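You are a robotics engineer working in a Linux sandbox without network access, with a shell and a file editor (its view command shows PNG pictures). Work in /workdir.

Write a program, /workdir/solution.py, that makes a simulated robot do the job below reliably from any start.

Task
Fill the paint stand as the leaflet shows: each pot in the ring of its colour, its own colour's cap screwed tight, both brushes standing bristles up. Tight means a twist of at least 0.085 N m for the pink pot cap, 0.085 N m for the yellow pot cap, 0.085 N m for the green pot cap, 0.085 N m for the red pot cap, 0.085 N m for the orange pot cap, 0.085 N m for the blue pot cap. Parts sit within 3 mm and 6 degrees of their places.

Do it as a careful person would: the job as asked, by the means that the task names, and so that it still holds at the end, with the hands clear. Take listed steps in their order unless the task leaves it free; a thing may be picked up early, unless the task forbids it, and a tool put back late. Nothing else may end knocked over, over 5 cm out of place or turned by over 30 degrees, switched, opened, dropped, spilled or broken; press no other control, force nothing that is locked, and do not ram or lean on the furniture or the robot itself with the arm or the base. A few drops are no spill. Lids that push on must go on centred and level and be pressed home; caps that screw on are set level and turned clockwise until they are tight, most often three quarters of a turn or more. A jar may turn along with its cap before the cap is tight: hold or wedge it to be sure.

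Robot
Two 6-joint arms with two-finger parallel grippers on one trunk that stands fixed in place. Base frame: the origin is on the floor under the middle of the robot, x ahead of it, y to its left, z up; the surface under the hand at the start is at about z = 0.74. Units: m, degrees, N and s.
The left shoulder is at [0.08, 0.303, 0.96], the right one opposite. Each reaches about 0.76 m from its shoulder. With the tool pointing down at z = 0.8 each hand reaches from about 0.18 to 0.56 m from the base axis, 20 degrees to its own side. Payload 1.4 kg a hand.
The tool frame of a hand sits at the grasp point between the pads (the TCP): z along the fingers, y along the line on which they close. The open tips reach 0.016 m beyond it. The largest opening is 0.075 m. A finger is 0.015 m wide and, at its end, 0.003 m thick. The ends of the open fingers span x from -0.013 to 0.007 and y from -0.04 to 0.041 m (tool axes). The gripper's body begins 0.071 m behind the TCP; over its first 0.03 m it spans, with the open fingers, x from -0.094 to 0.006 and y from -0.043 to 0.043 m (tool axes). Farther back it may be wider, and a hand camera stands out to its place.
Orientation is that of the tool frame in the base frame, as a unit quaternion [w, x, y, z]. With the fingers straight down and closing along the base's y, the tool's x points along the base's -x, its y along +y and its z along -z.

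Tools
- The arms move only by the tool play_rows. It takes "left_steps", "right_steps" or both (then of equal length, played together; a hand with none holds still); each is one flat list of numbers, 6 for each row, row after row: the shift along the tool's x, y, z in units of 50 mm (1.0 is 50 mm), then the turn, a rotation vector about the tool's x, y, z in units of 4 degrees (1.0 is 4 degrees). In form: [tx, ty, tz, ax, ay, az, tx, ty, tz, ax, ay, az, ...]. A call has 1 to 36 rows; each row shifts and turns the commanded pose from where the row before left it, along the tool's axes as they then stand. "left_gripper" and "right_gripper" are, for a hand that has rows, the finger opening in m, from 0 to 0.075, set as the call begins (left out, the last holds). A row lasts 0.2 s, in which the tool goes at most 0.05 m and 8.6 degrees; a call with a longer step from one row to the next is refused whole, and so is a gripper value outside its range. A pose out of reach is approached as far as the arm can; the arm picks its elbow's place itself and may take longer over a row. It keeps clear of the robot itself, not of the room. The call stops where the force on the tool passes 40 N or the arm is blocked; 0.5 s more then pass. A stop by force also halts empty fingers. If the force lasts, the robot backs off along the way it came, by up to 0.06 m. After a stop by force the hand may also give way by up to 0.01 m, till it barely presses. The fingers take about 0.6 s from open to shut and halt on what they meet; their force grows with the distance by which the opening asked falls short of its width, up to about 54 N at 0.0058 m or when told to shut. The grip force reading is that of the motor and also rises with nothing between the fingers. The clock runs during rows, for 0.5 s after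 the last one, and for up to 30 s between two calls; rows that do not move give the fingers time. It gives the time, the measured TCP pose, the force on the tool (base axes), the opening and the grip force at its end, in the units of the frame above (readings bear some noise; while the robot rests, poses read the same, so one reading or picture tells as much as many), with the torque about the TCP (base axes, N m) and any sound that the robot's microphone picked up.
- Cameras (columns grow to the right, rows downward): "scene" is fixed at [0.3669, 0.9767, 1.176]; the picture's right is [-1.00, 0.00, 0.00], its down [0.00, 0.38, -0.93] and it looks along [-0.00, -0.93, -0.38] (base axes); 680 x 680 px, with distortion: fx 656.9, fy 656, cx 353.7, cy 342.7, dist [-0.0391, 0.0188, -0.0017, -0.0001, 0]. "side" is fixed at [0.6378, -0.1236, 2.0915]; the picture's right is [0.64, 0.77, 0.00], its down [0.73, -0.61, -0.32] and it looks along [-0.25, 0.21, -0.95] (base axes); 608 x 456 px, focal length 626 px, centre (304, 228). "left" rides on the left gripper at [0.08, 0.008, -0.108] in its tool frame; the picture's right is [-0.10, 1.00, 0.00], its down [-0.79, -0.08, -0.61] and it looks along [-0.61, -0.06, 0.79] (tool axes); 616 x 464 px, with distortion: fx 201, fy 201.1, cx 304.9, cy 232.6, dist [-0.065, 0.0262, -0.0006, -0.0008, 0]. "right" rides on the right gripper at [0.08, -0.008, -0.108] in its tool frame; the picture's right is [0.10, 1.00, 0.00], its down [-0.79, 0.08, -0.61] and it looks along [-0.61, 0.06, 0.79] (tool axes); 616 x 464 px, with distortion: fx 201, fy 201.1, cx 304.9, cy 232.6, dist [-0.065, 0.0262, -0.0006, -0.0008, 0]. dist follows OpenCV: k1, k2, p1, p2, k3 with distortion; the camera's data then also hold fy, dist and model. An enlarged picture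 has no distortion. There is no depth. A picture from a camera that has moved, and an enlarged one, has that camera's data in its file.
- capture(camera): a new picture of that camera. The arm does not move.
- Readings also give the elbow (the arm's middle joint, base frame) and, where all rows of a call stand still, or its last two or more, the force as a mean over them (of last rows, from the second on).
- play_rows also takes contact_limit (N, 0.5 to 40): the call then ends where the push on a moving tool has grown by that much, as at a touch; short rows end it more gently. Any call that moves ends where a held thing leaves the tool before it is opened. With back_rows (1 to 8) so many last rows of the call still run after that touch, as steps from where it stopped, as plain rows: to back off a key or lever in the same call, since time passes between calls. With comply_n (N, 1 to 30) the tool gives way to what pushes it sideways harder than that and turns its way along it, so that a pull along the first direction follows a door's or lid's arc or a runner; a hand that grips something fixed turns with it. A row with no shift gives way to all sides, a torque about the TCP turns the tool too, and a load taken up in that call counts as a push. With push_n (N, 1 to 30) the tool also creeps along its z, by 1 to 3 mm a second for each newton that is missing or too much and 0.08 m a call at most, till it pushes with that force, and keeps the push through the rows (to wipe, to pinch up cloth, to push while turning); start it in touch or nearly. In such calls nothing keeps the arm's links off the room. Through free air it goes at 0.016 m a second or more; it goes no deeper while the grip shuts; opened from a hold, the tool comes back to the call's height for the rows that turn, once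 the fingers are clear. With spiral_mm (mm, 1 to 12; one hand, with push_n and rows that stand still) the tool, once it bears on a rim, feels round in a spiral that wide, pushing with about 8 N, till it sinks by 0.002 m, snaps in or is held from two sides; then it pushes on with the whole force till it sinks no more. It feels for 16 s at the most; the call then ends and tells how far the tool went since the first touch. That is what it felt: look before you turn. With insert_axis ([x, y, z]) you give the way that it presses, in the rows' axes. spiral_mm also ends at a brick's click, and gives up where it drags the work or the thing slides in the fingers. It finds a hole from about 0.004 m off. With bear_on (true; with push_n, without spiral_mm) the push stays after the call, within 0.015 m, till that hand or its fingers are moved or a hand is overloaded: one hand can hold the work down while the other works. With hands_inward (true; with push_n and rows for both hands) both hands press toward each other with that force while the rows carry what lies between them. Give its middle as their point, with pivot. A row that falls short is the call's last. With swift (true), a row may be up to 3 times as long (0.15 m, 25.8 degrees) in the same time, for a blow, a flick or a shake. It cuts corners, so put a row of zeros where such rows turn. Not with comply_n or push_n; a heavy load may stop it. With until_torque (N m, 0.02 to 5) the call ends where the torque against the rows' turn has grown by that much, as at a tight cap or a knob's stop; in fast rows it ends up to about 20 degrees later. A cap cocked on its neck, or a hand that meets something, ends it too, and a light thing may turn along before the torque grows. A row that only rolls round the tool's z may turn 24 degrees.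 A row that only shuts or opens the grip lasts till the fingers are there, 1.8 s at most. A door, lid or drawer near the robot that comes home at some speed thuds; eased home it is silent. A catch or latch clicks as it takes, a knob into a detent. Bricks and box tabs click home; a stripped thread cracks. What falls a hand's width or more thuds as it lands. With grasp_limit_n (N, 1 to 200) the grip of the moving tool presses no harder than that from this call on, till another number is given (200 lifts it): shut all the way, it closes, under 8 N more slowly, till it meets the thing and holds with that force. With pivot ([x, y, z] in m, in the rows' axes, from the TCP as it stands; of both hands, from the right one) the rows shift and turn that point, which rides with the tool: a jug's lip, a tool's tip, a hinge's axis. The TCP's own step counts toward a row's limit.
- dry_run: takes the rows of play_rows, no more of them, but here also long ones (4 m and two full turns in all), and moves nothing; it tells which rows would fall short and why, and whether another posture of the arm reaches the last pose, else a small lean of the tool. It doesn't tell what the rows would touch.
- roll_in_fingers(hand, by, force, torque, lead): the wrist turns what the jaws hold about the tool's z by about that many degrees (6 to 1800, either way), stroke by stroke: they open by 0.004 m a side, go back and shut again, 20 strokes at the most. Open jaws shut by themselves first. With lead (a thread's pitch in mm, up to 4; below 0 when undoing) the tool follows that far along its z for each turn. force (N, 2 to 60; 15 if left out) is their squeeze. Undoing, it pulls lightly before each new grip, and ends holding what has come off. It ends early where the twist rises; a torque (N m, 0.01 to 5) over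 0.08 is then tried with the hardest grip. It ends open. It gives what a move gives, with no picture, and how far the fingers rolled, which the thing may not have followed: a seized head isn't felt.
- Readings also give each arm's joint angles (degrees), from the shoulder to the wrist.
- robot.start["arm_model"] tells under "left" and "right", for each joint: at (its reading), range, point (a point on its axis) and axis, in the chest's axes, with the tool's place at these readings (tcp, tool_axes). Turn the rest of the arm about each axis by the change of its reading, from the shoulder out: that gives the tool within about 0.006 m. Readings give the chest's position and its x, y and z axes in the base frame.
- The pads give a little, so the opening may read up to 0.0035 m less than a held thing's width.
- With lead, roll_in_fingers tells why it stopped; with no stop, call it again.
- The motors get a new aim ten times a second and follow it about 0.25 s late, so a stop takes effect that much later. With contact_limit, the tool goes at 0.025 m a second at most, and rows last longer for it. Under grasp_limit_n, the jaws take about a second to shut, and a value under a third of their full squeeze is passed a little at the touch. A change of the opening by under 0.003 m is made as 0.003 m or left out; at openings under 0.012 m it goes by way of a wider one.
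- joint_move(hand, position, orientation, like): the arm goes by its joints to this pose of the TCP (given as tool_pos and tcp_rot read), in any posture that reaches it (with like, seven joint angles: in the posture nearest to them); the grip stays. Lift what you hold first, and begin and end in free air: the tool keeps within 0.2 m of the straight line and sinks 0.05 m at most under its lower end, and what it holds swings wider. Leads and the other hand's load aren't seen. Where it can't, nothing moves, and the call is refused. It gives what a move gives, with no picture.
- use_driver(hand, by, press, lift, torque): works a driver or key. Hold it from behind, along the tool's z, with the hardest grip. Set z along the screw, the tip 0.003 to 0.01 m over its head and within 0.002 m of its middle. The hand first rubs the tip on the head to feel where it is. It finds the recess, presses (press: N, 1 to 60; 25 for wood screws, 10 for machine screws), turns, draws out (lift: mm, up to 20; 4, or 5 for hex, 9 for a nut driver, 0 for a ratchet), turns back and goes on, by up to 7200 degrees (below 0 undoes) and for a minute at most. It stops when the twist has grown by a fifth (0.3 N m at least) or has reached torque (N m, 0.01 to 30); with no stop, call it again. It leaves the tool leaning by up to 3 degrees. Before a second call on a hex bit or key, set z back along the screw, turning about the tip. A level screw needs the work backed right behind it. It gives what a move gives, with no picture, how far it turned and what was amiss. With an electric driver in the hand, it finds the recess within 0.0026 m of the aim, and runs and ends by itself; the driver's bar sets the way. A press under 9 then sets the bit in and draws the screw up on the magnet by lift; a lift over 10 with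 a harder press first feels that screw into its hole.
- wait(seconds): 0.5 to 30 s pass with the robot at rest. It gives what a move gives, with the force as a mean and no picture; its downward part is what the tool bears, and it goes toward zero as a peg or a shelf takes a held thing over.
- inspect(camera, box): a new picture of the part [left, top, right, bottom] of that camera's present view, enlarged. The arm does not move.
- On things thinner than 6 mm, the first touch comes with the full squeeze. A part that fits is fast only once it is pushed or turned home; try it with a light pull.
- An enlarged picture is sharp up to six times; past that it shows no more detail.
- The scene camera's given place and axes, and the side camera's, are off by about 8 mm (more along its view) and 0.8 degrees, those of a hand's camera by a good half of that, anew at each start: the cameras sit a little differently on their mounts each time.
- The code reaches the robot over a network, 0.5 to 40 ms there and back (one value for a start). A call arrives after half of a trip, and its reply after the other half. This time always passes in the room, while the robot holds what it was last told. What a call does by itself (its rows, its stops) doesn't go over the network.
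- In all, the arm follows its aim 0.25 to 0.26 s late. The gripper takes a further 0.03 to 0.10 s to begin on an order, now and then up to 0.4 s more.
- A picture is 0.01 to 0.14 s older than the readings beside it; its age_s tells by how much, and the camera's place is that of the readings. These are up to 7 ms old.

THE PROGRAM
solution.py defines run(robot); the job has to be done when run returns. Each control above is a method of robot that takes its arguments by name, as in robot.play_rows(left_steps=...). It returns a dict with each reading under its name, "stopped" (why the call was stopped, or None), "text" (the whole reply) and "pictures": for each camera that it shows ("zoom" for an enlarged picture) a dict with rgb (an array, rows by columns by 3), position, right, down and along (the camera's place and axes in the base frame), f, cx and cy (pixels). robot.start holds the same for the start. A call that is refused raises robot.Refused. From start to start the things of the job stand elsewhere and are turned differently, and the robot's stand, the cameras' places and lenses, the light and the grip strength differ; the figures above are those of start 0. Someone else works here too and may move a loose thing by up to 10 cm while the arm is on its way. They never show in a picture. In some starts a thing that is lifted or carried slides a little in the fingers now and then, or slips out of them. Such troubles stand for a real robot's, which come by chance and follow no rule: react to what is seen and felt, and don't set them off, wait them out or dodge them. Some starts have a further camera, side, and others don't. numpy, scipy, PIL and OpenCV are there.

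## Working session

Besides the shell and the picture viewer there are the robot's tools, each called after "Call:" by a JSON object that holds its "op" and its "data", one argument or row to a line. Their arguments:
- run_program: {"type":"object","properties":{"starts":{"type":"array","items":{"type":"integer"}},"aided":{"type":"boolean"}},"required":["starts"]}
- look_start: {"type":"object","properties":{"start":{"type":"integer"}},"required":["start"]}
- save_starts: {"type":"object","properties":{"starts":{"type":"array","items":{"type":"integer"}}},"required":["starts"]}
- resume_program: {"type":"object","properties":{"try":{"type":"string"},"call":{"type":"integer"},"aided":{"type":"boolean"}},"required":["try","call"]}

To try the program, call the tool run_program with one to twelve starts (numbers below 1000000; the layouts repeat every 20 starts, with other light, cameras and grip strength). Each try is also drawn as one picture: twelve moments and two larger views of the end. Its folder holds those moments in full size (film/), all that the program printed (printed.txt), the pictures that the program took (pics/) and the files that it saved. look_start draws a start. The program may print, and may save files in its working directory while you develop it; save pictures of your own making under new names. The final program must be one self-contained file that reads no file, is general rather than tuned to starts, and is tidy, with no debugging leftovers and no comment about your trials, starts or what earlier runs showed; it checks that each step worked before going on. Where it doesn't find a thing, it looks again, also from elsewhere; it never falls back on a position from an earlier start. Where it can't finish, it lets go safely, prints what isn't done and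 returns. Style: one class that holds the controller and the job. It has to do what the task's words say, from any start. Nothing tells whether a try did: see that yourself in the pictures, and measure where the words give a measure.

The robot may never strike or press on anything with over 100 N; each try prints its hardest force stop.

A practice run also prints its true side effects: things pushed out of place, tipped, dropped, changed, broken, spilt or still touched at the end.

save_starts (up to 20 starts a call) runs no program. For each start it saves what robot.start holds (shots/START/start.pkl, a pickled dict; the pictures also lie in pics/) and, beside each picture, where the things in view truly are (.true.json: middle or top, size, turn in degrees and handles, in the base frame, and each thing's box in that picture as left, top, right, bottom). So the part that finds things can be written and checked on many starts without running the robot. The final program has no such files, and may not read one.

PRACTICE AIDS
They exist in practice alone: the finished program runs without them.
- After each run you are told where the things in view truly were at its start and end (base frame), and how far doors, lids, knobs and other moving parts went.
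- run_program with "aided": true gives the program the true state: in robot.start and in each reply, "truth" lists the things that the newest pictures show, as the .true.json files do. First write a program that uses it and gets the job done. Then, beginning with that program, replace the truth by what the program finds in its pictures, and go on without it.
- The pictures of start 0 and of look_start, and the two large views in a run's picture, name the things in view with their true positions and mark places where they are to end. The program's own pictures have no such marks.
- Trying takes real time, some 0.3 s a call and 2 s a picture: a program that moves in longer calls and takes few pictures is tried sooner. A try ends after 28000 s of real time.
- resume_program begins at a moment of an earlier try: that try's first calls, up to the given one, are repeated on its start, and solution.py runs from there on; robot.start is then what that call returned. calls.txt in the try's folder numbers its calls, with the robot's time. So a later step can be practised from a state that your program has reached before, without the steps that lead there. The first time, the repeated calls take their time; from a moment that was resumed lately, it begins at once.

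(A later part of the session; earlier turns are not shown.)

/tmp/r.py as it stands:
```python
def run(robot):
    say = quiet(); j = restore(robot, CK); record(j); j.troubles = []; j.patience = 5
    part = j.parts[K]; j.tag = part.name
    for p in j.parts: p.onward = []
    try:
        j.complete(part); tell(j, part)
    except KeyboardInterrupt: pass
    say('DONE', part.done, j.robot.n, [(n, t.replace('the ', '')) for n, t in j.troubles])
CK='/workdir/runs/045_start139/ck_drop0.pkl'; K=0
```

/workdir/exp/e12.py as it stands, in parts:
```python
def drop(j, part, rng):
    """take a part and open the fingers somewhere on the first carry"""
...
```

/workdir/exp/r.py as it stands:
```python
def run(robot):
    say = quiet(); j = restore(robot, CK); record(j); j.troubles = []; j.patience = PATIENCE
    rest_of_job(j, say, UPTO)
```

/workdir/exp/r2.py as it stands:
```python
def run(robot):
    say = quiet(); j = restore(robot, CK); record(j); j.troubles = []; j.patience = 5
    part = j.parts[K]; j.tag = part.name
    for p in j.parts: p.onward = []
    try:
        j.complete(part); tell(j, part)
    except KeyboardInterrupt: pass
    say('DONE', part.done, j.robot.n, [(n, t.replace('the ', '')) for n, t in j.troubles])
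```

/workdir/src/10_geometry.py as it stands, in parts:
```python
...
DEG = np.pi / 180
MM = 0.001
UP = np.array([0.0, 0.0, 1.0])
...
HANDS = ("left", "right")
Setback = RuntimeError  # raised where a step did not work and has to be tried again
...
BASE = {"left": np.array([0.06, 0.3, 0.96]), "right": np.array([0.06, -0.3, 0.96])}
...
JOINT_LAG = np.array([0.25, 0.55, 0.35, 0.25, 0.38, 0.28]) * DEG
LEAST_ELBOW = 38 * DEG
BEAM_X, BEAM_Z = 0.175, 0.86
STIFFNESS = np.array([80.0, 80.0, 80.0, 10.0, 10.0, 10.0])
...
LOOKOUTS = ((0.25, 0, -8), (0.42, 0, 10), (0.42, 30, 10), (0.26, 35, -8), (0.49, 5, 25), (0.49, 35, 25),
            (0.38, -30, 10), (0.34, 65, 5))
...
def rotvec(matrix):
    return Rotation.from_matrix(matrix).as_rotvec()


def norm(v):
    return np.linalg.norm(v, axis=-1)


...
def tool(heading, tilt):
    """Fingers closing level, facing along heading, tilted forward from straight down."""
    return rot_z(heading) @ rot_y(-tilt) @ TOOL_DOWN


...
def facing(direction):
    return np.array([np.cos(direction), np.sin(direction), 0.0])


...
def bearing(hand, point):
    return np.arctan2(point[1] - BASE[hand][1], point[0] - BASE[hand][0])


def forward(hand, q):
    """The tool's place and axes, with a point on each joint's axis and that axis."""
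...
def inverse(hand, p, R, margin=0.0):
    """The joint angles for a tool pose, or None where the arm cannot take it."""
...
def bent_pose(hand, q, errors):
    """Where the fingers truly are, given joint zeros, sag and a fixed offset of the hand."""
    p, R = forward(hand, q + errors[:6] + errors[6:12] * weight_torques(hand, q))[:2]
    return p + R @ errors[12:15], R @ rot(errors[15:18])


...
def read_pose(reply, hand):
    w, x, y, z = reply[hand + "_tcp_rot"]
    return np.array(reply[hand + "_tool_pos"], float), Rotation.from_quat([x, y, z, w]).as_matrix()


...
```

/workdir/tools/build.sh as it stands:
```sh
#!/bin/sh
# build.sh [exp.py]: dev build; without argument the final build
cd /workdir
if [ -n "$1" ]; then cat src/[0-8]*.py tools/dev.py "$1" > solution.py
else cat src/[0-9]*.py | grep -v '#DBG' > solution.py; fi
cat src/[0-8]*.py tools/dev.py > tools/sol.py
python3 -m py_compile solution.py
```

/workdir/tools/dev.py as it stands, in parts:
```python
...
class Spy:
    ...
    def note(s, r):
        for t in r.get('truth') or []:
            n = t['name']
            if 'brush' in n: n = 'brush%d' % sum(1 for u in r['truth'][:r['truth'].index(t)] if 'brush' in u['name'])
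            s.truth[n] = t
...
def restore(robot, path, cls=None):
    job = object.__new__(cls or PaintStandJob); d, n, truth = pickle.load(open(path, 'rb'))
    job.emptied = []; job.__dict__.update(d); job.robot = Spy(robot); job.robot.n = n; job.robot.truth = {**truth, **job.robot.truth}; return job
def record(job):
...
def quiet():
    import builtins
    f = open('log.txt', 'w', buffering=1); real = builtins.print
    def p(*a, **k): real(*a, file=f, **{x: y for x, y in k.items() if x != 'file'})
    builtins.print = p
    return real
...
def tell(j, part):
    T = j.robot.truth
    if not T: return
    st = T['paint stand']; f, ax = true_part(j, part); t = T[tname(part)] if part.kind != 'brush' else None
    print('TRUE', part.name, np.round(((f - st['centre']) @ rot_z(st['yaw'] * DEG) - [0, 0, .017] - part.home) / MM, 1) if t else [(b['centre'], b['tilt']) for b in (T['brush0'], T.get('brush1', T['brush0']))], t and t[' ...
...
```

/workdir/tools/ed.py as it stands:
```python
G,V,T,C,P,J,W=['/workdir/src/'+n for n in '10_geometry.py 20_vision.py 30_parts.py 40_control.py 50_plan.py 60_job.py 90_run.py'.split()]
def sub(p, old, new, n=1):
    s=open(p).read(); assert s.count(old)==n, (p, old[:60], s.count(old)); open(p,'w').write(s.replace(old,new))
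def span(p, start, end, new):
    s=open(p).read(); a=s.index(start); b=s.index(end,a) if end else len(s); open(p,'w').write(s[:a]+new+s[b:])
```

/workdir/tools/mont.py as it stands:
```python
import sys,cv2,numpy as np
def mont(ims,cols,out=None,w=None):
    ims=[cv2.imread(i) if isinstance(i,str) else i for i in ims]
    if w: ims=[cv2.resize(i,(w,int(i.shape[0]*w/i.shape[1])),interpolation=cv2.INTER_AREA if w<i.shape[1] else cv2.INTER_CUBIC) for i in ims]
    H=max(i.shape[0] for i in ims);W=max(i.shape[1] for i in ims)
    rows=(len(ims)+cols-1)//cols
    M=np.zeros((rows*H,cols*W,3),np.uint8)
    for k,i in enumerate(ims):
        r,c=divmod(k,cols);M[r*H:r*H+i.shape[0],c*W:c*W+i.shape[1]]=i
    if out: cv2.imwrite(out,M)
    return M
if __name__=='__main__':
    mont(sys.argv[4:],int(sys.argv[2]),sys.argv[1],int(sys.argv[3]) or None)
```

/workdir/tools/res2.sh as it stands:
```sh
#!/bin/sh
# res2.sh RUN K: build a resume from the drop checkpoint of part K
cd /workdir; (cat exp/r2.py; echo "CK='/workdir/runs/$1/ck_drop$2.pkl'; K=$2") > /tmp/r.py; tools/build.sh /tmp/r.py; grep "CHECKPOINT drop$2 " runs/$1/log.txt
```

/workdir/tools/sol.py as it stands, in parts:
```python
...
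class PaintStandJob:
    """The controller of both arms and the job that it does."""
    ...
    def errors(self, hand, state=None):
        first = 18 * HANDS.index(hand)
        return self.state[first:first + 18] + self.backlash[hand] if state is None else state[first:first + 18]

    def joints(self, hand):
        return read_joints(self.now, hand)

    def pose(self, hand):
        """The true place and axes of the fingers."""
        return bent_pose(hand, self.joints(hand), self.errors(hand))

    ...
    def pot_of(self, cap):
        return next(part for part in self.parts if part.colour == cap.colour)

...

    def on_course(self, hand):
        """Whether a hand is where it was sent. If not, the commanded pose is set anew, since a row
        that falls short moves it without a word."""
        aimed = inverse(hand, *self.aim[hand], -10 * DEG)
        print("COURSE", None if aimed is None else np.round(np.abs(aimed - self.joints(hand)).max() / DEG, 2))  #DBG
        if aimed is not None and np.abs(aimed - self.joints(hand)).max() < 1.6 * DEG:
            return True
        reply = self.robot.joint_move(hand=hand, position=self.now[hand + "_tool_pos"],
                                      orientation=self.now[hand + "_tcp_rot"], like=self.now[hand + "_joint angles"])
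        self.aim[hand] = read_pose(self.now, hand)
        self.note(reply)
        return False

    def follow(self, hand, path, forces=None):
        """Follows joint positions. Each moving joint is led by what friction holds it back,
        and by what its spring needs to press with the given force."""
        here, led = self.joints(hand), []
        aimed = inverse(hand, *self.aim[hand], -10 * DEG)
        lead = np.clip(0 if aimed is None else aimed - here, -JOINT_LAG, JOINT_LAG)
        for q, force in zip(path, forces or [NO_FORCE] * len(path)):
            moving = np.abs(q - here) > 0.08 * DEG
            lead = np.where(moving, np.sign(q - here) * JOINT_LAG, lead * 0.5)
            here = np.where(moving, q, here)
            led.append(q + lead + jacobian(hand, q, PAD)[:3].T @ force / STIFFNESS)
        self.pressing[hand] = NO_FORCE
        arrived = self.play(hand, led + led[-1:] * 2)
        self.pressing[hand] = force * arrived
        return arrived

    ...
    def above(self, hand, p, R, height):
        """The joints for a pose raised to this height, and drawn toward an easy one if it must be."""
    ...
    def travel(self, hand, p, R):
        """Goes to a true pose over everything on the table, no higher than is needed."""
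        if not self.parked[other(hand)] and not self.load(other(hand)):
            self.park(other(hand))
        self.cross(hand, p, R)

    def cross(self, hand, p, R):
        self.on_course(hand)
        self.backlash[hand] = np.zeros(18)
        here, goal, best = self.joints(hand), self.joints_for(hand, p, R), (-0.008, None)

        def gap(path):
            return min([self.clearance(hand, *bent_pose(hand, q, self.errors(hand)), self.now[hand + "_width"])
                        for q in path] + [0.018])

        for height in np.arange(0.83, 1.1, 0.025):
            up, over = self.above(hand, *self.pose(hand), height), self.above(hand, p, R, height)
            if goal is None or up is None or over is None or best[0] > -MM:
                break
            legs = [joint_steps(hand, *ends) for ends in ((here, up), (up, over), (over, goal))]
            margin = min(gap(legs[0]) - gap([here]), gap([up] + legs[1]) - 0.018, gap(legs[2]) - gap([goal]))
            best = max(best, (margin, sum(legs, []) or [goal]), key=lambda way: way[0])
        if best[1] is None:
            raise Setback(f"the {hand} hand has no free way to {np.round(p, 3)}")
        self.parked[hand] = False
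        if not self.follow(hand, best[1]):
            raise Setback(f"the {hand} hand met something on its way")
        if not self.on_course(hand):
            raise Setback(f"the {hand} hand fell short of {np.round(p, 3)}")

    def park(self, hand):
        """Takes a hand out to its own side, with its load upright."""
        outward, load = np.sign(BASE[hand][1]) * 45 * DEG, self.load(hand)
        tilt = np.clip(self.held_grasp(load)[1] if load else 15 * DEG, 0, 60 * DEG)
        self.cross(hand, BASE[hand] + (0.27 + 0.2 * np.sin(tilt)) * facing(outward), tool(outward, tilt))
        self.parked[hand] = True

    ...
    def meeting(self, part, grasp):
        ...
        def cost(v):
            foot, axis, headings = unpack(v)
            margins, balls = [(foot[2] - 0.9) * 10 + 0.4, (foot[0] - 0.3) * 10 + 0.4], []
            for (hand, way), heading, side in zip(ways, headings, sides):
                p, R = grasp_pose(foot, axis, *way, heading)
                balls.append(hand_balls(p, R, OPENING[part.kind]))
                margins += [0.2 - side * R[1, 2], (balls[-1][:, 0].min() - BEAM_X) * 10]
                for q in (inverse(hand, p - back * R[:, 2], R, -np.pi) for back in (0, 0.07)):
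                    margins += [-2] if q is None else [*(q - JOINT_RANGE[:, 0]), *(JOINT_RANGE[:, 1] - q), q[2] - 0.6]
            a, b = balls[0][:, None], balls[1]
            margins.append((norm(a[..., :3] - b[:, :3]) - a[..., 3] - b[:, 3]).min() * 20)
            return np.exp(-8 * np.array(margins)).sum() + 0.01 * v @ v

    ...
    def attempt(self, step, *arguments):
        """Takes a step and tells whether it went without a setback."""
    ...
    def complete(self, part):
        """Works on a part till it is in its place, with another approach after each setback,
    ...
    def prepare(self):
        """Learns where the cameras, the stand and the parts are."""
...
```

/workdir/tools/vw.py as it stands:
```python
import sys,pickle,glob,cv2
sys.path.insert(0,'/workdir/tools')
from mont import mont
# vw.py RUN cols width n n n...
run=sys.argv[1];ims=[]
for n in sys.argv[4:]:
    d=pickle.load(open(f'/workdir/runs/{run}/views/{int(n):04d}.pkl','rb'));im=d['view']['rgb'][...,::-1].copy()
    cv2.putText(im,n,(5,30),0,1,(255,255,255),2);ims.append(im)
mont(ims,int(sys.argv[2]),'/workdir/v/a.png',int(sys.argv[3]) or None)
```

```bash
cd /workdir && grep -v "^LEARN\|^SIGHT\|^TIPS\|^COURSE" runs/047_start139/log.txt | cut -c1-170; grep COURSE runs/047_start139/log.txt | cut -d' ' -f2 | tr '\n' ' '; tools/res2.sh 045_start126 7; grep -h "^DROP" runs/04[45]*/log.txt | grep -c brush
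```

```text
NOTICE 75 left ['orange pot']
NOTICE 76 left ['yellow pot', 'blue pot', 'orange pot']
NOTICE 77 left []
FALLEN 79 green pot 601 [0.487 0.3   0.755] [ 0.02 -1.    0.  ]
NOTICE 79 left ['red pot', 'green pot']
ROUTE green pot 13.1 left 0.009 -75 91 [('pass', array([0.023, 0.436])), ('set down', array([-0.118, -0.042]))]
FALLEN 82 green pot 732 [0.486 0.304 0.753] [ 0. -1. -0.]
NOTICE 82 left ['green pot']
AT 84 [-0.  -0.9 -0.5]
CLASP 85 green pot 0.0311
MEET 0.23 (array([0.4357, 0.1695, 0.9876]), array([-0.569 , -0.615 ,  0.5459]), array([1.7266, 0.1282]))
MEASURE 90 green pot [10 10  6] (array([1.6, 0.8, 2.4]), np.float64(0.3))
AT 91 [ 0.6 -1.7 -1. ]
MEASURE 92 green pot [10 10  6] (array([ 4.1, -0.9,  0.6]), np.float64(2.6))
AT 93 [ 0.9 -2.6 -0.4]
CLASP 94 green pot 0.0304
MEASURE 98 green pot (5, 5, 5) (array([-2.3, -0.3,  0. ]), np.float64(1.6))
MEASURE 101 green pot (5, 5, 5) (array([-0.8, -0.6,  0.6]), np.float64(0.5))
ROUTE green pot 0.0 left 0.023 15 -26 []
NOTICE 108 left ['green pot']
MEASURE 109 green pot [10 10  6] (array([0.6, 0.3, 1.6]), np.float64(1.0))
AT 110 [-0.1 -0.3  1.2]
MEASURE 111 green pot [10 10  6] (array([ 0.1, -0.5,  0. ]), np.float64(2.1))
AT 112 [1.6 0.4 0.8]
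CLASP 113 green pot 0.0311
MEASURE 115 green pot (5, 5, 5) (array([ 4.5, -2.3, -0.8]), np.float64(0.5))
MEASURE 118 green pot (5, 5, 5) (array([-0.1, -0.3,  0.1]), np.float64(0.8))
MEASURE 121 green pot (5, 5, 5) (array([-0.1, -0.6, -0.2]), np.float64(1.2))
INSERT 122 [ 1.   1.2 11.1]
MEASURE 124 green pot (3, 3, 0.05) (array([-1.3,  0.5, -0. ]), np.float64(0.3))
INSERT 127 [-0.   0.5  1.2]
SEATED 128 [-0.5  0.4 -0.1]
MEASURE 132 green pot (1.2, 1.2, 5) (array([-0.2,  0.2, -0.3]), np.float64(0.3))
EXAMINE 132 green pot [-0.2  0.2 -0.3] 0.3
TRUE green pot [-1.1  0.7  0. ] 0 seen [-0.2  0.2  0. ]
0.76 0.64 0.64 0.62 0.62 0.43 1.27 0.82 0.42 0.86 0.87 0.34 0.53 1.56 1.25 0.67 0.36 1.0 0.66 0.58 CHECKPOINT drop7 273
5
```

```bash
cd /workdir/tools && python3 - <<'E'
from ed import *
sub(C,'''None if aimed is None else np.round(np.abs(aimed - self.joints(hand)).max() / DEG, 2))''','''None if aimed is None else np.round((aimed - self.joints(hand)) / DEG, 1))''')
sub(C,"np.abs(aimed - self.joints(hand)).max() < 1.6 * DEG:","(np.abs(aimed - self.joints(hand)) < OFF_COURSE).all():")
sub(G,"LEAST_ELBOW = 38 * DEG\n","OFF_COURSE = np.array([1.5, 2, 2, 3, 3, 3]) * DEG\nLEAST_ELBOW = 38 * DEG\n")
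E
cd /workdir; tools/res2.sh 045_start126 7; grep -h "^DROP\|^TRUE" runs/045_start126/log.txt | cut -c1-110; grep "^DROP" runs/04[45]*/log.txt | grep brush | cut -c1-200
```

```text
CHECKPOINT drop7 273
DROP 73 green pot [0.41  0.355 0.796] ([0.418, 0.339, 0.763], -58.0, 0) stand [-0.002  0.251]
TRUE green pot [-0.4  0.5  0. ] 0 seen [-0.1  0.3  0. ]
DROP 120 yellow pot [0.347 0.393 0.8  ] ([0.361, 0.377, 0.763], -134.0, 0) stand [-0.049  0.299]
TRUE yellow pot [-0.8  0.9  0. ] 0 seen [-0.3  0.4  0. ]
DROP 158 pink pot [0.462 0.278 0.82 ] ([0.47, 0.262, 0.758], -57.0, 0) stand [0.036 0.16 ]
TRUE pink pot [-0.1  1.1  0. ] 0 seen [0.2 0.5 0. ]
DROP 200 blue pot [0.535 0.095 0.809] ([0.541, 0.084, 0.784], -125.0, 49) stand [ 0.062 -0.036]
DROP 218 orange pot [0.386 0.29  0.836] ([0.444, 0.306, 0.761], -8.0, 90) stand [-0.034  0.189]
DROP 236 red pot [0.411 0.066 0.812] ([0.418, 0.049, 0.784], -55.0, 42) stand [-0.065 -0.034]
DROP 254 green cap [0.512 0.082 0.824] ([0.504, 0.062, 0.78], -58.0, 0) stand [ 0.037 -0.044]
DROP 273 yellow cap [ 0.445 -0.064  0.835] ([0.423, -0.086, 0.746], -48.0, 180) stand [-0.064 -0.168]
DROP 292 pink cap [0.414 0.08  0.838] ([0.412, 0.086, 0.78], 75.0, 180) stand [-0.059 -0.021]
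DROP 310 blue cap [ 0.494 -0.132  0.811] ([0.486, -0.147, 0.751], -72.0, 0) stand [-0.034 -0.246]
DROP 330 orange cap [0.485 0.026 0.829] ([0.48, 0.004, 0.746], 173.0, 180) stand [-0.004 -0.091]
DROP 348 red cap [ 0.361 -0.113  0.813] ([0.352, -0.12, 0.757], -151.0, 23) stand [-0.158 -0.195]
DROP 367 purple brush [ 0.383 -0.2    0.842] [([0.413, -0.249, 0.762], -92.0, 90), ([0.44, -0.183, 0.758], -64
runs/045_start121/log.txt:DROP 416 purple brush [ 0.463 -0.208  0.88 ] [([0.524, -0.169, 0.911], -61.0, 67), ([0.531, -0.346, 0.762], -90.0, 90)] stand [0.113 0.229]
runs/045_start126/log.txt:DROP 367 purple brush [ 0.383 -0.2    0.842] [([0.413, -0.249, 0.762], -92.0, 90), ([0.44, -0.183, 0.758], -64.0, 85)] stand [-0.157 -0.284]
runs/045_start127/log.txt:DROP 408 purple brush [ 0.417 -0.075  0.968] [([0.438, -0.353, 0.762], -88.0, 90), ([0.382, 0.102, 0.747], 89.0, 90)] stand [-0.018 -0.051]
runs/045_start134/log.txt:DROP 413 purple brush [ 0.306 -0.41   0.763] [([0.35, -0.359, 0.764], -73.0, 99), ([0.35, -0.402, 0.762], -90.0, 90)] stand [-0.37   0.234]
runs/045_start139/log.txt:DROP 366 purple brush [ 0.39  -0.171  0.845] [([0.432, -0.2, 0.763], -85.0, 95), ([0.437, -0.111, 0.752], -95.0, 90)] stand [ 0.05  -0.368]
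```

Call:
{"op": "resume_program", "data": {
  "try": "runs/045_start126",
  "call": 273,
  "aided": true
}}

```text
start 126: the program ran to its end; ended at 526 s after 81 calls; force stops 0; side effects: none; picture: runs/048_start126/film.png
truly, at the start (base frame, m): paint stand middle [0.47, 0.099, 0.757], turned 12.0 degrees; pink paint pot middle [0.485, 0.436, 0.763], turned -33.0 degrees; yellow paint pot middle [0.326, 0.418, 0.763], turned -133.0 degrees; green paint pot middle [0.416, 0.338, 0.763], turned -58.0 degrees; red paint pot middle [0.496, 0.347, 0.763], turned -8.0 degrees; orange paint pot middle [0.337, 0.328, 0.763], turned -108.0 degrees; blue paint pot middle [0.406, 0.427, 0.763], turned -83.0 degrees; chubby brush middle [0.413, -0.25, 0.762], turned -92.0 degrees; chubby brush middle [0.411, -0.296, 0.762], turned -92.0 degrees; pink pot cap middle [0.35, -0.199, 0.751], turned -132.0 degrees; yellow pot cap middle [0.502, -0.204, 0.751], turned -52.0 degrees; green pot cap middle [0.412, -0.147, 0.751], turned -112.0 degrees; red pot cap middle [0.336, -0.145, 0.751], turned -152.0 degrees; orange pot cap middle [0.426, -0.201, 0.751], turned -92.0 degrees; blue pot cap middle [0.488, -0.149, 0.751], turned -72.0 degrees; cap tray middle [0.418, -0.215, 0.75], turned -92.0 degrees
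truly, at the end (base frame, m): paint stand middle [0.47, 0.099, 0.757], turned 12.0 degrees; pink paint pot middle [0.4, 0.12, 0.779], turned -80.0 degrees; yellow paint pot middle [0.464, 0.133, 0.779], turned -15.0 degrees; green paint pot middle [0.525, 0.146, 0.779], turned -84.0 degrees; red paint pot middle [0.418, 0.049, 0.784], turned -55.0 degrees; orange paint pot middle [0.444, 0.306, 0.761], turned -8.0 degrees; blue paint pot middle [0.542, 0.084, 0.784], turned -127.0 degrees; chubby brush middle [0.413, -0.25, 0.762], turned -92.0 degrees; chubby brush middle [0.411, -0.296, 0.762], turned -92.0 degrees; pink pot cap middle [0.35, -0.199, 0.751], turned -132.0 degrees; yellow pot cap middle [0.464, 0.133, 0.794], turned -120.0 degrees; green pot cap middle [0.504, 0.062, 0.78], turned -58.0 degrees; red pot cap middle [0.336, -0.145, 0.751], turned -152.0 degrees; orange pot cap middle [0.426, -0.201, 0.751], turned -92.0 degrees; blue pot cap middle [0.488, -0.149, 0.751], turned -72.0 degrees; pot tray middle [0.411, 0.383, 0.747], turned -83.0 degrees
DONE True 354 [(282, 'something is in way of right hand')]
```

```bash
cd /workdir && grep -v "^LEARN\|^SIGHT\|^TIPS\|^COURSE\|^STROKE" runs/048_start126/log.txt | cut -c1-170 | head -40; python3 tools/vw.py 048_start126 4 300 $(ls runs/048_start126/views | sed 's/.pkl//;s/^0//' | sed -n '2,9p')
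```

```text
NOTICE 275 right ['pink cap']
FALLEN 276 yellow cap 633 [ 0.416 -0.076  0.746] [-0. -0. -1.]
NOTICE 276 right ['red cap', 'pink cap', 'yellow cap', 'purple brush', 'purple brush']
ROUTE yellow cap 7.0 right 0.005 -165 32 [('pass', array([0.008, 0.262]))]
FALLEN 279 yellow cap 863 [ 0.423 -0.073  0.749] [-0. -0. -1.]
NOTICE 279 right ['blue cap', 'yellow cap']
AT 281 [-4.   1.3 -9.6]
Setback: something is in the way of the right hand
ROUTE yellow cap 7.0 right 0.005 205 62 [('pass', array([0.008, 0.436]))]
FALLEN 285 yellow cap 794 [ 0.426 -0.073  0.745] [-0. -0. -1.]
NOTICE 285 right ['yellow cap']
AT 287 [-6.8 -2.5 -2.3]
CLASP 288 yellow cap 0.0311
MEET 0.24 (array([ 0.3441, -0.0145,  1.2828]), array([0.1957, 0.9779, 0.0731]), array([1.9058, 0.1471]))
MEASURE 293 yellow cap [10 10  6] (array([ 4.8, -1.8,  6.6]), np.float64(2.2))
AT 294 [-0.3  1.5  0.8]
MEASURE 295 yellow cap [10 10  6] (array([ 0.2,  0.7, -0.1]), np.float64(0.8))
AT 296 [-1.1  2.5  0.5]
CLASP 297 yellow cap 0.0309
MEASURE 301 yellow cap (5, 5, 5) (array([0. , 0.2, 0.1]), np.float64(0.7))
MEASURE 304 yellow pot (1.5, 1.5, 0.2) (array([-0. ,  0.2,  0. ]), np.float64(0.2))
MEASURE 305 yellow cap (5, 5, 5) (array([ 0.2,  0. , -0.1]), np.float64(0.9))
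MEASURE 310 yellow cap (3, 3, 0.05) (array([-1. , -0.4, -0. ]), np.float64(0.9))
TOUCH 310 [-3.  -0.7 -0. ] ('true', array([-2.1, -0.7,  0. ]), 5) 25
READ [-1.2  0.5 -7.1]
HOOK 312 [-0.8  0.1 -6.2] ('true', array([ 0.,  0., -6.]), 0)
MEASURE 319 yellow cap (1.2, 1.2, 5) (array([-0. , -0. , -0.3]), np.float64(0.1))
EXAMINE 319 yellow cap [-0.4  0.5  2.7] 0.1
ON 319 left 25 100 ('rel -147 pot 167', [0.462, 0.133, 0.797], 0, 0)
MEASURE 354 yellow cap (1.2, 1.2, 5) (array([ 0.7, -0.4,  0.3]), np.float64(0.3))
EXAMINE 354 yellow cap [ 0.2 -0.1  0.3] 0.3
OFF ('rel -105 pot -15', [0.464, 0.133, 0.794], 0, 0)
TRUE yellow cap [1.2 0.5 0. ] 0 seen [ 0.2 -0.1  0. ]
```

View /workdir/v/a.png

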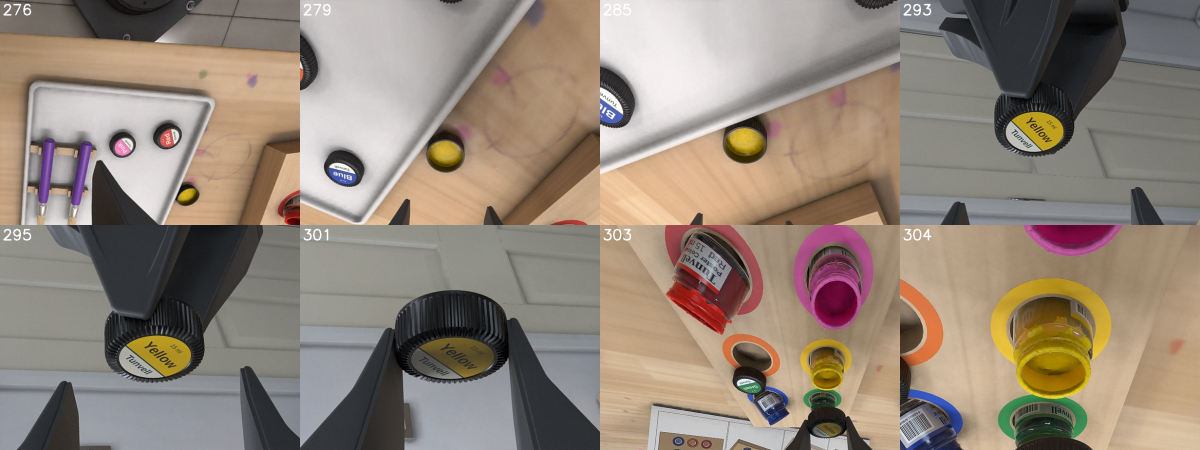

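```bash
cd /workdir/tools && python3 - <<'E'
from ed import *
sub(J,"return np.exp(-8 * np.array(margins)).sum() + 0.01 * v @ v","return np.exp(-8 * np.array(margins)).sum() + 0.01 * v @ v + 0.08 * v[2] ** 2")
E
cd /workdir
cat > exp/e13.py <<'E'
def run(robot):
    say = quiet(); j = PaintStandJob(Spy(robot)); j.patience = 99
    for h in HANDS: j.park(h)
    for hand, s in (('right', 1), ('left', -1)):
        for p, hd, t in (((.253, -.26, .88), 11, 0), ((.236, -.263, .899), 11, 7), ((.36, -.4, .85), 0, -10), ((.21, -.3, .9), 0, 0), ((.4, -.3, .85), 0, 15), ((.22, -.3, .84), 0, -20), ((.4, -.3, .85), 0, 15), ((.4, -.2, .82), 30, 25)):
            p = np.array(p) * [1, s, 1]; R = tool(s * hd * DEG, t * DEG)
            ok = j.attempt(j.travel, hand, p, R)
            print(hand, ok, j.robot.n, np.round((j.pose(hand)[0] - p) / MM, 1), np.round(rotvec(j.pose(hand)[1] @ R.T) / DEG, 1))
    print([l[3]['text'][:300] for l in j.robot.log if l[1] == 'joint_move'][:1])
    say('ok')
E
tools/build.sh exp/e13.py
```

```text
(no output)
```

Call:
{"op": "run_program", "data": {
  "starts": [134],
  "aided": true
}}

```text
start 134: the program ran to its end; ended at 49 s after 19 calls; force stops 0; side effects: none; picture: runs/049_start134/film.png
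truly, at the start (base frame, m): paint stand middle [0.482, -0.021, 0.757], turned 97.0 degrees; pink paint pot middle [0.437, 0.357, 0.763], turned -25.0 degrees; yellow paint pot middle [0.282, 0.314, 0.763], turned -125.0 degrees; green paint pot middle [0.383, 0.249, 0.763], turned -50.0 degrees; red paint pot middle [0.461, 0.27, 0.763], turned 0.0 degrees; orange paint pot middle [0.306, 0.228, 0.763], turned -100.0 degrees; blue paint pot middle [0.386, 0.308, 0.763], turned 88.0 degrees; chubby brush middle [0.361, -0.356, 0.762], turned -86.0 degrees; chubby brush middle [0.365, -0.402, 0.762], turned -86.0 degrees; pink pot cap middle [0.294, -0.312, 0.751], turned -126.0 degrees; yellow pot cap middle [0.446, -0.301, 0.751], turned -46.0 degrees; green pot cap middle [0.35, -0.254, 0.751], turned -106.0 degrees; red pot cap middle [0.274, -0.259, 0.751], turned -146.0 degrees; orange pot cap middle [0.37, -0.307, 0.751], turned -86.0 degrees; blue pot cap middle [0.426, -0.249, 0.751], turned -66.0 degrees; pot tray middle [0.371, 0.292, 0.747], turned -75.0 degrees
truly, at the end (base frame, m): paint stand middle [0.482, -0.021, 0.757], turned 97.0 degrees; pink paint pot middle [0.437, 0.357, 0.763], turned -25.0 degrees; yellow paint pot middle [0.282, 0.314, 0.763], turned -125.0 degrees; green paint pot middle [0.383, 0.249, 0.763], turned -50.0 degrees; red paint pot middle [0.461, 0.27, 0.763], turned 0.0 degrees; orange paint pot middle [0.306, 0.228, 0.763], turned -100.0 degrees; blue paint pot middle [0.386, 0.308, 0.763], turned 88.0 degrees; chubby brush middle [0.361, -0.356, 0.762], turned -86.0 degrees; chubby brush middle [0.365, -0.402, 0.762], turned -86.0 degrees; pink pot cap middle [0.294, -0.312, 0.751], turned -126.0 degrees; yellow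 pot cap middle [0.446, -0.301, 0.751], turned -46.0 degrees; green pot cap middle [0.35, -0.254, 0.751], turned -106.0 degrees; red pot cap middle [0.274, -0.259, 0.751], turned -146.0 degrees; orange pot cap middle [0.37, -0.307, 0.751], turned -86.0 degrees; blue pot cap middle [0.426, -0.249, 0.751], turned -66.0 degrees; pot tray middle [0.371, 0.292, 0.747], turned -75.0 degrees
ok
```

```bash
cd /workdir && cut -c1-200 runs/049_start134/log.txt; grep -c joint_move runs/049_start134/calls.txt
```

```text
COURSE [-0. -0.  0. -0.  0. -0.]
COURSE [ 0.  -0.6  0.8 -0.8 -0.1 -0.2]
COURSE [ 0.  -0.   0.  -0.  -0.1 -0. ]
COURSE [-0.1 -0.2  0.  -0.3  0.3  0.2]
COURSE [-0.1 -0.2  0.  -0.3  0.3  0.2]
COURSE [-0.  -0.   0.4 -0.7 -0.2 -0.2]
right True 3 [-1.2  2.1  2.3] [ 0.4 -0.   0.2]
COURSE [-0.  -0.   0.4 -0.7 -0.2 -0.2]
COURSE [ 0.  -0.4  0.5  0.  -0.6  0. ]
right True 4 [1.1 0.1 1.1] [ 0.3 -0.3 -0.3]
COURSE [ 0.  -0.4  0.5  0.  -0.6  0. ]
COURSE [ 0.1  0.7 -0.4  0.1 -0.5  0.1]
right True 5 [-1.1 -1.4  0.6] [ 0.2  0.  -0.2]
COURSE [ 0.1  0.7 -0.4  0.1 -0.5  0.1]
COURSE [ 0.3 -1.7  1.3  0.1  0.4 -0.2]
right True 6 [ 5.8 -0.1  0.4] [ 0.  -0.2 -0.2]
COURSE [ 0.3 -1.7  1.3  0.1  0.4 -0.2]
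COURSE [ 0.4 -0.7  1.3 -0.9  0.  -0.3]
right True 7 [ 5.3 -0.9 -0.3] [-0.1  0.3  0.3]
COURSE [ 0.4 -0.7  1.3 -0.9  0.  -0.3]
COURSE [ 0.4 -1.6  1.3  0.1 -0.  -0.4]
right True 8 [ 3.2 -1.  -1.2] [ 0.1  0.3 -0. ]
COURSE [ 0.4 -1.6  1.3  0.1 -0.  -0.4]
COURSE [ 0.3 -0.4  0.5 -0.6 -0.  -0.1]
right True 9 [ 2.1  0.2 -1.8] [ 0.1  0.5 -0.2]
COURSE [ 0.3 -0.4  0.5 -0.6 -0.  -0.1]
COURSE [ 0.9 -0.3  1.3 -0.6 -0.1 -0.3]
right True 10 [ 4.3 -3.3 -0.8] [ 0.   0.2 -0.3]
COURSE [ 0.9 -0.3  1.3 -0.6 -0.1 -0.3]
COURSE [-0.7 -1.8  0.9 -0.3  0.1  0.4]
COURSE [-0.  -0.5  0.7 -0.8 -0.1 -0.1]
COURSE [-0.5 -0.6  0.5 -0.4  0.3  0.4]
left True 12 [0.3 0.2 0.6] [-0.3  0.1  0.2]
COURSE [-0.5 -0.6  0.5 -0.4  0.3  0.4]
COURSE [-0.  -0.4  0.4  0.1  0.3  0.1]
left True 13 [-0.2 -0.6  0.7] [ 0.1 -0.1 -0. ]
COURSE [-0.  -0.4  0.4  0.1  0.3  0.1]
COURSE [-0.1  0.7 -0.3  0.2  0.2  0.1]
left True 14 [-0.7  2.6  0.8] [ 0.1  0.  -0. ]
COURSE [-0.1  0.7 -0.3  0.2  0.2  0.1]
COURSE [-0.4 -1.7  1.4 -0.3 -0.3  0.5]
left True 15 [4.5 0.2 1. ] [-0.1  0.1 -0.1]
COURSE [-0.4 -1.7  1.4 -0.3 -0.3  0.5]
COURSE [-0.1  0.1  0.2 -0.6  0.   0.1]
left True 16 [ 0.9  0.7 -0.3] [0.1 0.3 0.1]
COURSE [-0.1  0.1  0.2 -0.6  0.   0.1]
COURSE [-0.2 -1.3  1.5 -0.2 -0.2 -0. ]
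left True 17 [4.1 0.4 0.4] [ 0.2  0.1 -0.1]
COURSE [-0.2 -1.3  1.5 -0.2 -0.2 -0. ]
COURSE [-0.3 -0.6  1.2 -1.   0.   0.1]
left True 18 [ 4.1  0.8 -0.3] [-0.4  0.4  0.1]
COURSE [-0.3 -0.6  1.2 -1.   0.   0.1]
COURSE [-0.6  0.1  1.1 -0.9  0.1  0.2]
left True 19 [2.1 1.8 0.3] [-0.   0.3  0. ]
[]
0
```

```bash
cd /workdir && cat > exp/e13.py <<'E'
def run(robot):
    say = quiet(); j = PaintStandJob(Spy(robot)); j.patience = 99
    for h in HANDS: j.park(h)
    hand = 'right'
    def go(p, hd, t):
        p = np.array(p); R = tool(hd * DEG, t * DEG); ok = j.attempt(j.travel, hand, p, R)
        print('GO', ok, j.robot.n, np.round((j.pose(hand)[0] - p) / MM, 1), np.round(rotvec(j.pose(hand)[1] @ R.T) / DEG, 1))
    def sync():
        p, R = j.aim[hand]; x, y, z, w = Rotation.from_matrix(R).as_quat(); t = j.now['time']; a = read_pose(j.now, hand)
        try: r = j.robot.joint_move(hand=hand, position=p.tolist(), orientation=[w, x, y, z], like=j.now[hand + '_joint angles'])
        except Exception as e: print('REFUSED', e); return
        j.note(r); b = read_pose(r, hand)
        print('SYNC', round(r['time'] - t, 2), 'moved', np.round((b[0] - a[0]) / MM, 1), np.round(rotvec(b[1] @ a[1].T) / DEG, 1), 'lag', np.round((inverse(hand, p, R, -1) - j.joints(hand)) / DEG, 1), r['text'].split('\n')[0][:100], r['stopped'])
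    def tour():
        for a in (((.4, -.3, .85), 0, 15), ((.4, -.1, .82), 30, 25), ((.5, -.2, .82), 10, 35), ((.35, -.3, .8), -10, 10)): go(*a)
    tour(); sync(); sync(); tour()
    go((.21, -.3, .9), 0, 0); sync(); tour(); sync(); tour()
    for r, turn, tilt in LOOKOUTS:
        go(BASE[hand] + r * facing(turn * DEG) - 0.02 * UP, turn, tilt); sync()
    say('ok')
E
tools/build.sh exp/e13.py
```

```text
(no output)
```

Call:
{"op": "run_program", "data": {
  "starts": [134],
  "aided": true
}}

```text
start 134: the program ran to its end; ended at 83 s after 40 calls; force stops 0; side effects: none; picture: runs/050_start134/film.png
truly, at the start (base frame, m): paint stand middle [0.482, -0.021, 0.757], turned 97.0 degrees; pink paint pot middle [0.437, 0.357, 0.763], turned -25.0 degrees; yellow paint pot middle [0.282, 0.314, 0.763], turned -125.0 degrees; green paint pot middle [0.383, 0.249, 0.763], turned -50.0 degrees; red paint pot middle [0.461, 0.27, 0.763], turned 0.0 degrees; orange paint pot middle [0.306, 0.228, 0.763], turned -100.0 degrees; blue paint pot middle [0.386, 0.308, 0.763], turned 88.0 degrees; chubby brush middle [0.361, -0.356, 0.762], turned -86.0 degrees; chubby brush middle [0.365, -0.402, 0.762], turned -86.0 degrees; pink pot cap middle [0.294, -0.312, 0.751], turned -126.0 degrees; yellow pot cap middle [0.446, -0.301, 0.751], turned -46.0 degrees; green pot cap middle [0.35, -0.254, 0.751], turned -106.0 degrees; red pot cap middle [0.274, -0.259, 0.751], turned -146.0 degrees; orange pot cap middle [0.37, -0.307, 0.751], turned -86.0 degrees; blue pot cap middle [0.426, -0.249, 0.751], turned -66.0 degrees; pot tray middle [0.371, 0.292, 0.747], turned -75.0 degrees
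truly, at the end (base frame, m): paint stand middle [0.482, -0.021, 0.757], turned 97.0 degrees; pink paint pot middle [0.437, 0.357, 0.763], turned -25.0 degrees; yellow paint pot middle [0.282, 0.314, 0.763], turned -125.0 degrees; green paint pot middle [0.383, 0.249, 0.763], turned -50.0 degrees; red paint pot middle [0.461, 0.27, 0.763], turned 0.0 degrees; orange paint pot middle [0.306, 0.228, 0.763], turned -100.0 degrees; blue paint pot middle [0.386, 0.308, 0.763], turned 88.0 degrees; chubby brush middle [0.361, -0.356, 0.762], turned -86.0 degrees; chubby brush middle [0.365, -0.402, 0.762], turned -86.0 degrees; pink pot cap middle [0.294, -0.312, 0.751], turned -126.0 degrees; yellow pot cap middle [0.446, -0.301, 0.751], turned -46.0 degrees; green pot cap middle [0.35, -0.254, 0.751], turned -106.0 degrees; red pot cap middle [0.274, -0.259, 0.751], turned -146.0 degrees; orange pot cap middle [0.37, -0.307, 0.751], turned -86.0 degrees; blue pot cap middle [0.426, -0.249, 0.751], turned -66.0 degrees; yellow plug middle [0.477, 0.513, 0.746], turned -90.0 degrees
ok
```

```bash
cd /workdir && grep -v COURSE runs/050_start134/log.txt | cut -c1-200
```

```text
GO True 3 [-2.2  2.8  1.1] [0.4 0.3 0.5]
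GO True 4 [0.6 0.6 0.9] [ 0.2 -0.2 -0.1]
GO True 5 [-0.3 -2.1  0.2] [ 0.1  0.2 -0.3]
GO True 6 [-2.   1.6 -1. ] [-0.1  0.1 -0.1]
SYNC 0.8 moved [-0.5 -1.1 -1. ] [ 0.   0.2 -0.1] lag [-0.2  0.5 -0.1 -0.   0.2  0.3] time: 19.0 None
SYNC 0.7 moved [0. 0. 0.] [0. 0. 0.] lag [-0.2  0.5 -0.1 -0.   0.2  0.3] time: 19.7 None
GO True 9 [-2.2  0.6 -1. ] [-0.   0.2 -0.1]
GO True 10 [-2.6 -1.1 -1.9] [-0.1  0.5  0. ]
GO True 11 [-0.8 -0.2  1.3] [ 0.1 -0.2 -0. ]
GO True 12 [-1.2 -1.8 -1.4] [-0.   0.1  0.2]
GO True 13 [ 9.3  0.9 -2.3] [ 0.1 -1.  -0.4]
REFUSED it found no way there; nothing moved
GO True 14 [11.8 -2.  -0.9] [-0.3 -0.8 -0.8]
Setback: the right hand fell short of [ 0.4  -0.1   0.82]
GO False 16 [12.8 -2.2 -2.4] [ 0.1 -0.3 -0.6]
GO True 17 [-1.6 -0.6 -1.1] [-0.1  0.4  0.1]
GO True 18 [-0.1 -0.8 -1.5] [-0.2  0.2  0.1]
SYNC 0.8 moved [-1.1  0.4 -0.5] [ 0.   0.1 -0. ] lag [-0.1  0.2  0.3 -0.2  0.2 -0.3] time: 42.9 None
GO True 20 [-1.8 -0.2 -1.6] [-0.2  0.2  0.2]
GO True 21 [-0.2 -0.4 -0.6] [0.2 0.4 0.1]
GO True 22 [ 0.4  0.4 -0.4] [-0.1  0.  -0. ]
GO True 23 [-2.  -0.5 -0.4] [-0.1  0.  -0.1]
GO True 24 [-0.8  0.6 -0.4] [-0.  -0.  -0.1]
SYNC 0.7 moved [ 0.2 -0.6  0.4] [-0.  -0.  -0.1] lag [ 0.1 -0.4 -0.5  0.3  0.4  0.4] time: 56.0 None
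GO True 26 [-0.4 -0.3  0.6] [-0.1  0.1  0.2]
SYNC 0.7 moved [0. 0. 0.] [0. 0. 0.] lag [ 0.   0.5 -0.2 -0.5  0.  -0.1] time: 58.9 None
GO True 28 [-2.5  2.   0.7] [ 0.1 -0.   0.2]
SYNC 0.7 moved [ 0.2 -0.3  0.1] [0. 0. 0.] lag [-0.1  0.4 -0.1  0.1 -0.1 -0.1] time: 62.2 None
GO True 30 [-0.7 -1.3 -1.3] [-0.  -0.   0.5]
SYNC 0.8 moved [-1.3 -1.   0.6] [-0.2  0.4 -0. ] lag [ 0.2 -0.3 -0.3  0.2 -0.1 -0.1] time: 65.2 None
GO True 32 [-0.7 -2.3 -0.1] [ 0.   0.2 -0.6]
SYNC 0.8 moved [0.6 0.9 0.3] [0. 0. 0.] lag [-0.1  0.4 -0.1 -0.6  0.1  0.1] time: 68.9 None
GO True 34 [-2.   2.4  0.6] [ 0.5 -0.1  0.5]
SYNC 0.8 moved [ 0.  -0.1 -0.1] [0. 0. 0.] lag [ 0.   0.4 -0.3  0.3 -0.2 -0. ] time: 72.4 None
GO True 36 [-2.4 -2.6 -2.1] [ 0.   0.4 -0.7]
SYNC 0.8 moved [-0.1  0.7  0.1] [0.1 0.1 0.1] lag [ 0.1 -0.7  0.2  0.2 -0.2 -0.1] time: 77.3 None
GO True 38 [-2.4 -0.1  0.8] [0.1 0.3 0.5]
SYNC 0.7 moved [0. 0. 0.] [0. 0. 0.] lag [ 0.  -0.3  0.2  0.2 -0.2  0. ] time: 82.6 None
```

```bash
cd /workdir/tools && python3 - <<'E'
from ed import *
span(C,"    def on_course(self, hand):","    def follow(",'''    def confirm_aim(self, hand):
        """Sets the commanded pose outright, since a row that falls short moves it without a word."""
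        x, y, z, w = Rotation.from_matrix(self.aim[hand][1]).as_quat()
        before = read_pose(self.now, hand)  #DBG
        reply = self.robot.joint_move(hand=hand, position=self.aim[hand][0].tolist(), orientation=[w, x, y, z],
                                      like=self.now[hand + "_joint angles"])
        print("COURSE", self.robot.n, np.round(norm(read_pose(reply, hand)[0] - before[0]) / MM, 1), np.round(norm(rotvec(read_pose(reply, hand)[1] @ before[1].T)) / DEG, 1))  #DBG
        self.note(reply)

''')
sub(C,"        self.on_course(hand)\n","")
sub(C,'''        if not self.on_course(hand):
            raise Setback(f"the {hand} hand fell short of {np.round(p, 3)}")
''','''        self.confirm_aim(hand)
''')
sub(G,"OFF_COURSE = np.array([1.5, 2, 2, 3, 3, 3]) * DEG\n","")
E
cd /workdir && cat > exp/e14.py <<'E'
def run(robot):
    say = quiet(); j = restore(robot, '/workdir/runs/045_start134/ck_drop11.pkl'); record(j); j.troubles = []; j.patience = 3
    play = j.play
    def spy(hand, path):
        r = play(hand, path); print('PLAY', j.robot.n, hand, len(path), 'lag', np.round((path[-1] - j.joints(hand)) / DEG, 1), 'least x', min(round(forward(hand, q)[0][0], 3) for q in path), 'q', np.round(np.min(path, 0) / DEG), np.round(np.max(path, 0) / DEG)); return r
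    j.play = spy
    part = j.parts[11]; part.foot = np.array([0.274, -0.257, 0.745]); hand = 'right'
    j.confirm_aim, real = (lambda h: None), j.confirm_aim
    for back, tilt in ((.02, 0), (.08, 25)):
        b = bearing(hand, part.foot); j.travel(hand, *bent_pose(hand, j.above(hand, part.foot - back * facing(b), tool(b, tilt * DEG), .87 + back / 2), j.errors(hand)))
    j.confirm_aim = real
    b = j.parts[12]; route = j.route
    j.route = lambda p: ('right', (0.045, 80 * DEG), np.arctan2(b.axis[1], b.axis[0]), [])
    j.attempt(j.take, b)
    say('ok', b.hand)
E
tools/build.sh exp/e14.py
```

```text
(no output)
```

Call:
{"op": "resume_program", "data": {
  "try": "runs/045_start134",
  "call": 361,
  "aided": true
}}

```text
start 134: the program ran to its end; ended at 502 s after 13 calls; force stops 1, the hardest at 43 N; side effects: pot red is still touched; chubby brush is still touched; picture: runs/051_start134/film.png
truly, at the start (base frame, m): paint stand middle [0.482, -0.021, 0.757], turned 97.0 degrees; pink paint pot middle [0.437, 0.357, 0.763], turned -25.0 degrees; yellow paint pot middle [0.282, 0.314, 0.763], turned -125.0 degrees; green paint pot middle [0.383, 0.249, 0.763], turned -50.0 degrees; red paint pot middle [0.461, 0.27, 0.763], turned 0.0 degrees; orange paint pot middle [0.306, 0.228, 0.763], turned -100.0 degrees; blue paint pot middle [0.386, 0.308, 0.763], turned 88.0 degrees; chubby brush middle [0.361, -0.356, 0.762], turned -86.0 degrees; chubby brush middle [0.365, -0.402, 0.762], turned -86.0 degrees; pink pot cap middle [0.294, -0.312, 0.751], turned -126.0 degrees; yellow pot cap middle [0.446, -0.301, 0.751], turned -46.0 degrees; green pot cap middle [0.35, -0.254, 0.751], turned -106.0 degrees; red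 pot cap middle [0.274, -0.259, 0.751], turned -146.0 degrees; orange pot cap middle [0.37, -0.307, 0.751], turned -86.0 degrees; blue pot cap middle [0.426, -0.249, 0.751], turned -66.0 degrees; pot tray middle [0.371, 0.292, 0.747], turned -75.0 degrees
truly, at the end (base frame, m): paint stand middle [0.482, -0.021, 0.757], turned 97.0 degrees; pink paint pot middle [0.455, -0.088, 0.779], turned -147.0 degrees; yellow paint pot middle [0.447, -0.024, 0.779], turned 163.0 degrees; green paint pot middle [0.439, 0.039, 0.779], turned -70.0 degrees; red paint pot middle [0.402, 0.064, 0.908], turned -32.0 degrees; orange paint pot middle [0.303, 0.338, 0.761], turned -152.0 degrees; blue paint pot middle [0.507, 0.048, 0.779], turned 53.0 degrees; chubby brush middle [0.361, -0.355, 0.762], turned -86.0 degrees; chubby brush middle [0.365, -0.402, 0.805], turned -86.0 degrees; pink pot cap middle [0.453, -0.088, 0.8], turned -46.0 degrees; yellow pot cap middle [0.461, -0.244, 0.751], turned -30.0 degrees; green pot cap middle [0.473, 0.03, 0.78], turned -112.0 degrees; red pot cap middle [0.274, -0.256, 0.751], turned -146.0 degrees; orange pot cap middle [0.498, -0.139, 0.78], turned -50.0 degrees; blue pot cap middle [0.427, -0.247, 0.751], turned -66.0 degrees; cap tray middle [0.363, -0.32, 0.75], turned -86.0 degrees
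ok right
```

```bash
cd /workdir && cut -c1-200 runs/051_start134/log.txt
```

```text
PLAY 362 right 12 lag [ 0.2  0.1 -0.2 -0.  -0.7 -0.3] least x 0.243 q [  7.  -5. 130.  30.  -1.  -2.] [ 11.  -2. 145.  54.  16.  50.]
PLAY 363 right 10 lag [ -0.5 -33.7  14.6   1.1  -0.5   0.6] least x 0.184 q [ 10. -49. 133.  55.  -1.  -1.] [ 11.  -8. 150.  56.  -0.  -1.]
PLAY 364 right 10 lag [ -3.9 -23.5  21.4 -14.8   5.2   5.9] least x 0.244 q [-16.  -9.  97.  56.  -4.   1.] [  7.  32. 131.  63.  -1.  18.]
COURSE 365 46.8 17.4
NOTICE 367 right ['purple brush']
MEASURE 368 purple brush [10 10  6] (array([-1.6, -0.2,  0.4]), np.float64(1.1))
PLAY 369 right 7 lag [-0.   0.7  0.2 -0.1  0.4 -0.1] least x 0.337 q [-16.  34.  98.  52.  -4.  18.] [-16.  36. 103.  61.  -3.  18.]
AT 369 [0.5 0.1 0.1]
MEASURE 370 purple brush [10 10  6] (array([ 0.9,  0.4, -2.6]), np.float64(0.8))
PLAY 371 right 5 lag [-0.1  0.5  0.4 -0.3  0.4  0.1] least x 0.337 q [-16.  37. 104.  46.  -3.  18.] [-16.  39. 105.  50.  -3.  18.]
AT 371 [0.1 0.6 0.2]
CLASP 372 purple brush 0.0133
PLAY 373 right 7 lag [-0.1 -0.9 -0.3  0.4  0.   0. ] least x 0.342 q [-16.  33. 102.  48.  -3.  18.] [-16.  37. 104.  55.  -3.  18.]
MEASURE 374 purple brush (5, 5, 5) (array([ 0.7,  0.4, -1.3]), np.float64(0.4))
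```

```bash
cd /workdir
python3 - <<'E'
s=open('/workdir/exp/e12.py').read()
s=s[:s.index('def run(robot):')]+'''def run(robot):
    say = quiet(); j = PaintStandJob(Spy(robot)); record(j); j.patience = 99
    j.prepare(); rng = np.random.default_rng(int(abs(j.state[36]) * 1e6)); out = []
    def screw(cap): cap.tight = cap.done = True
    j.screw = screw
    for part in j.parts:
        print('=====', part.name)
        if part.kind == 'cap' and not j.pot_of(part).done: continue
        try: t = drop(j, part, rng)
        except RuntimeError as e: print('ERR', repr(e)); t = None
        n = len(getattr(j, 'troubles', [])); j.tag = part.name; j.patience = n + 7
        try: j.complete(part)
        except KeyboardInterrupt:
            j.patience = 99
            if part.hand: j.attempt(j.put_aside, part)
        tell(j, part)
        out.append('%s:%s%s' % ('-' if t is None else t['tilt'] if part.kind != 'brush' else 'b', len(getattr(j, 'troubles', [])) - n, '' if part.done else 'X'))
    say('TILTS', *out)
'''
open('/workdir/exp/e15.py','w').write(s)
E
tools/build.sh exp/e15.py
```

```text
(no output)
```

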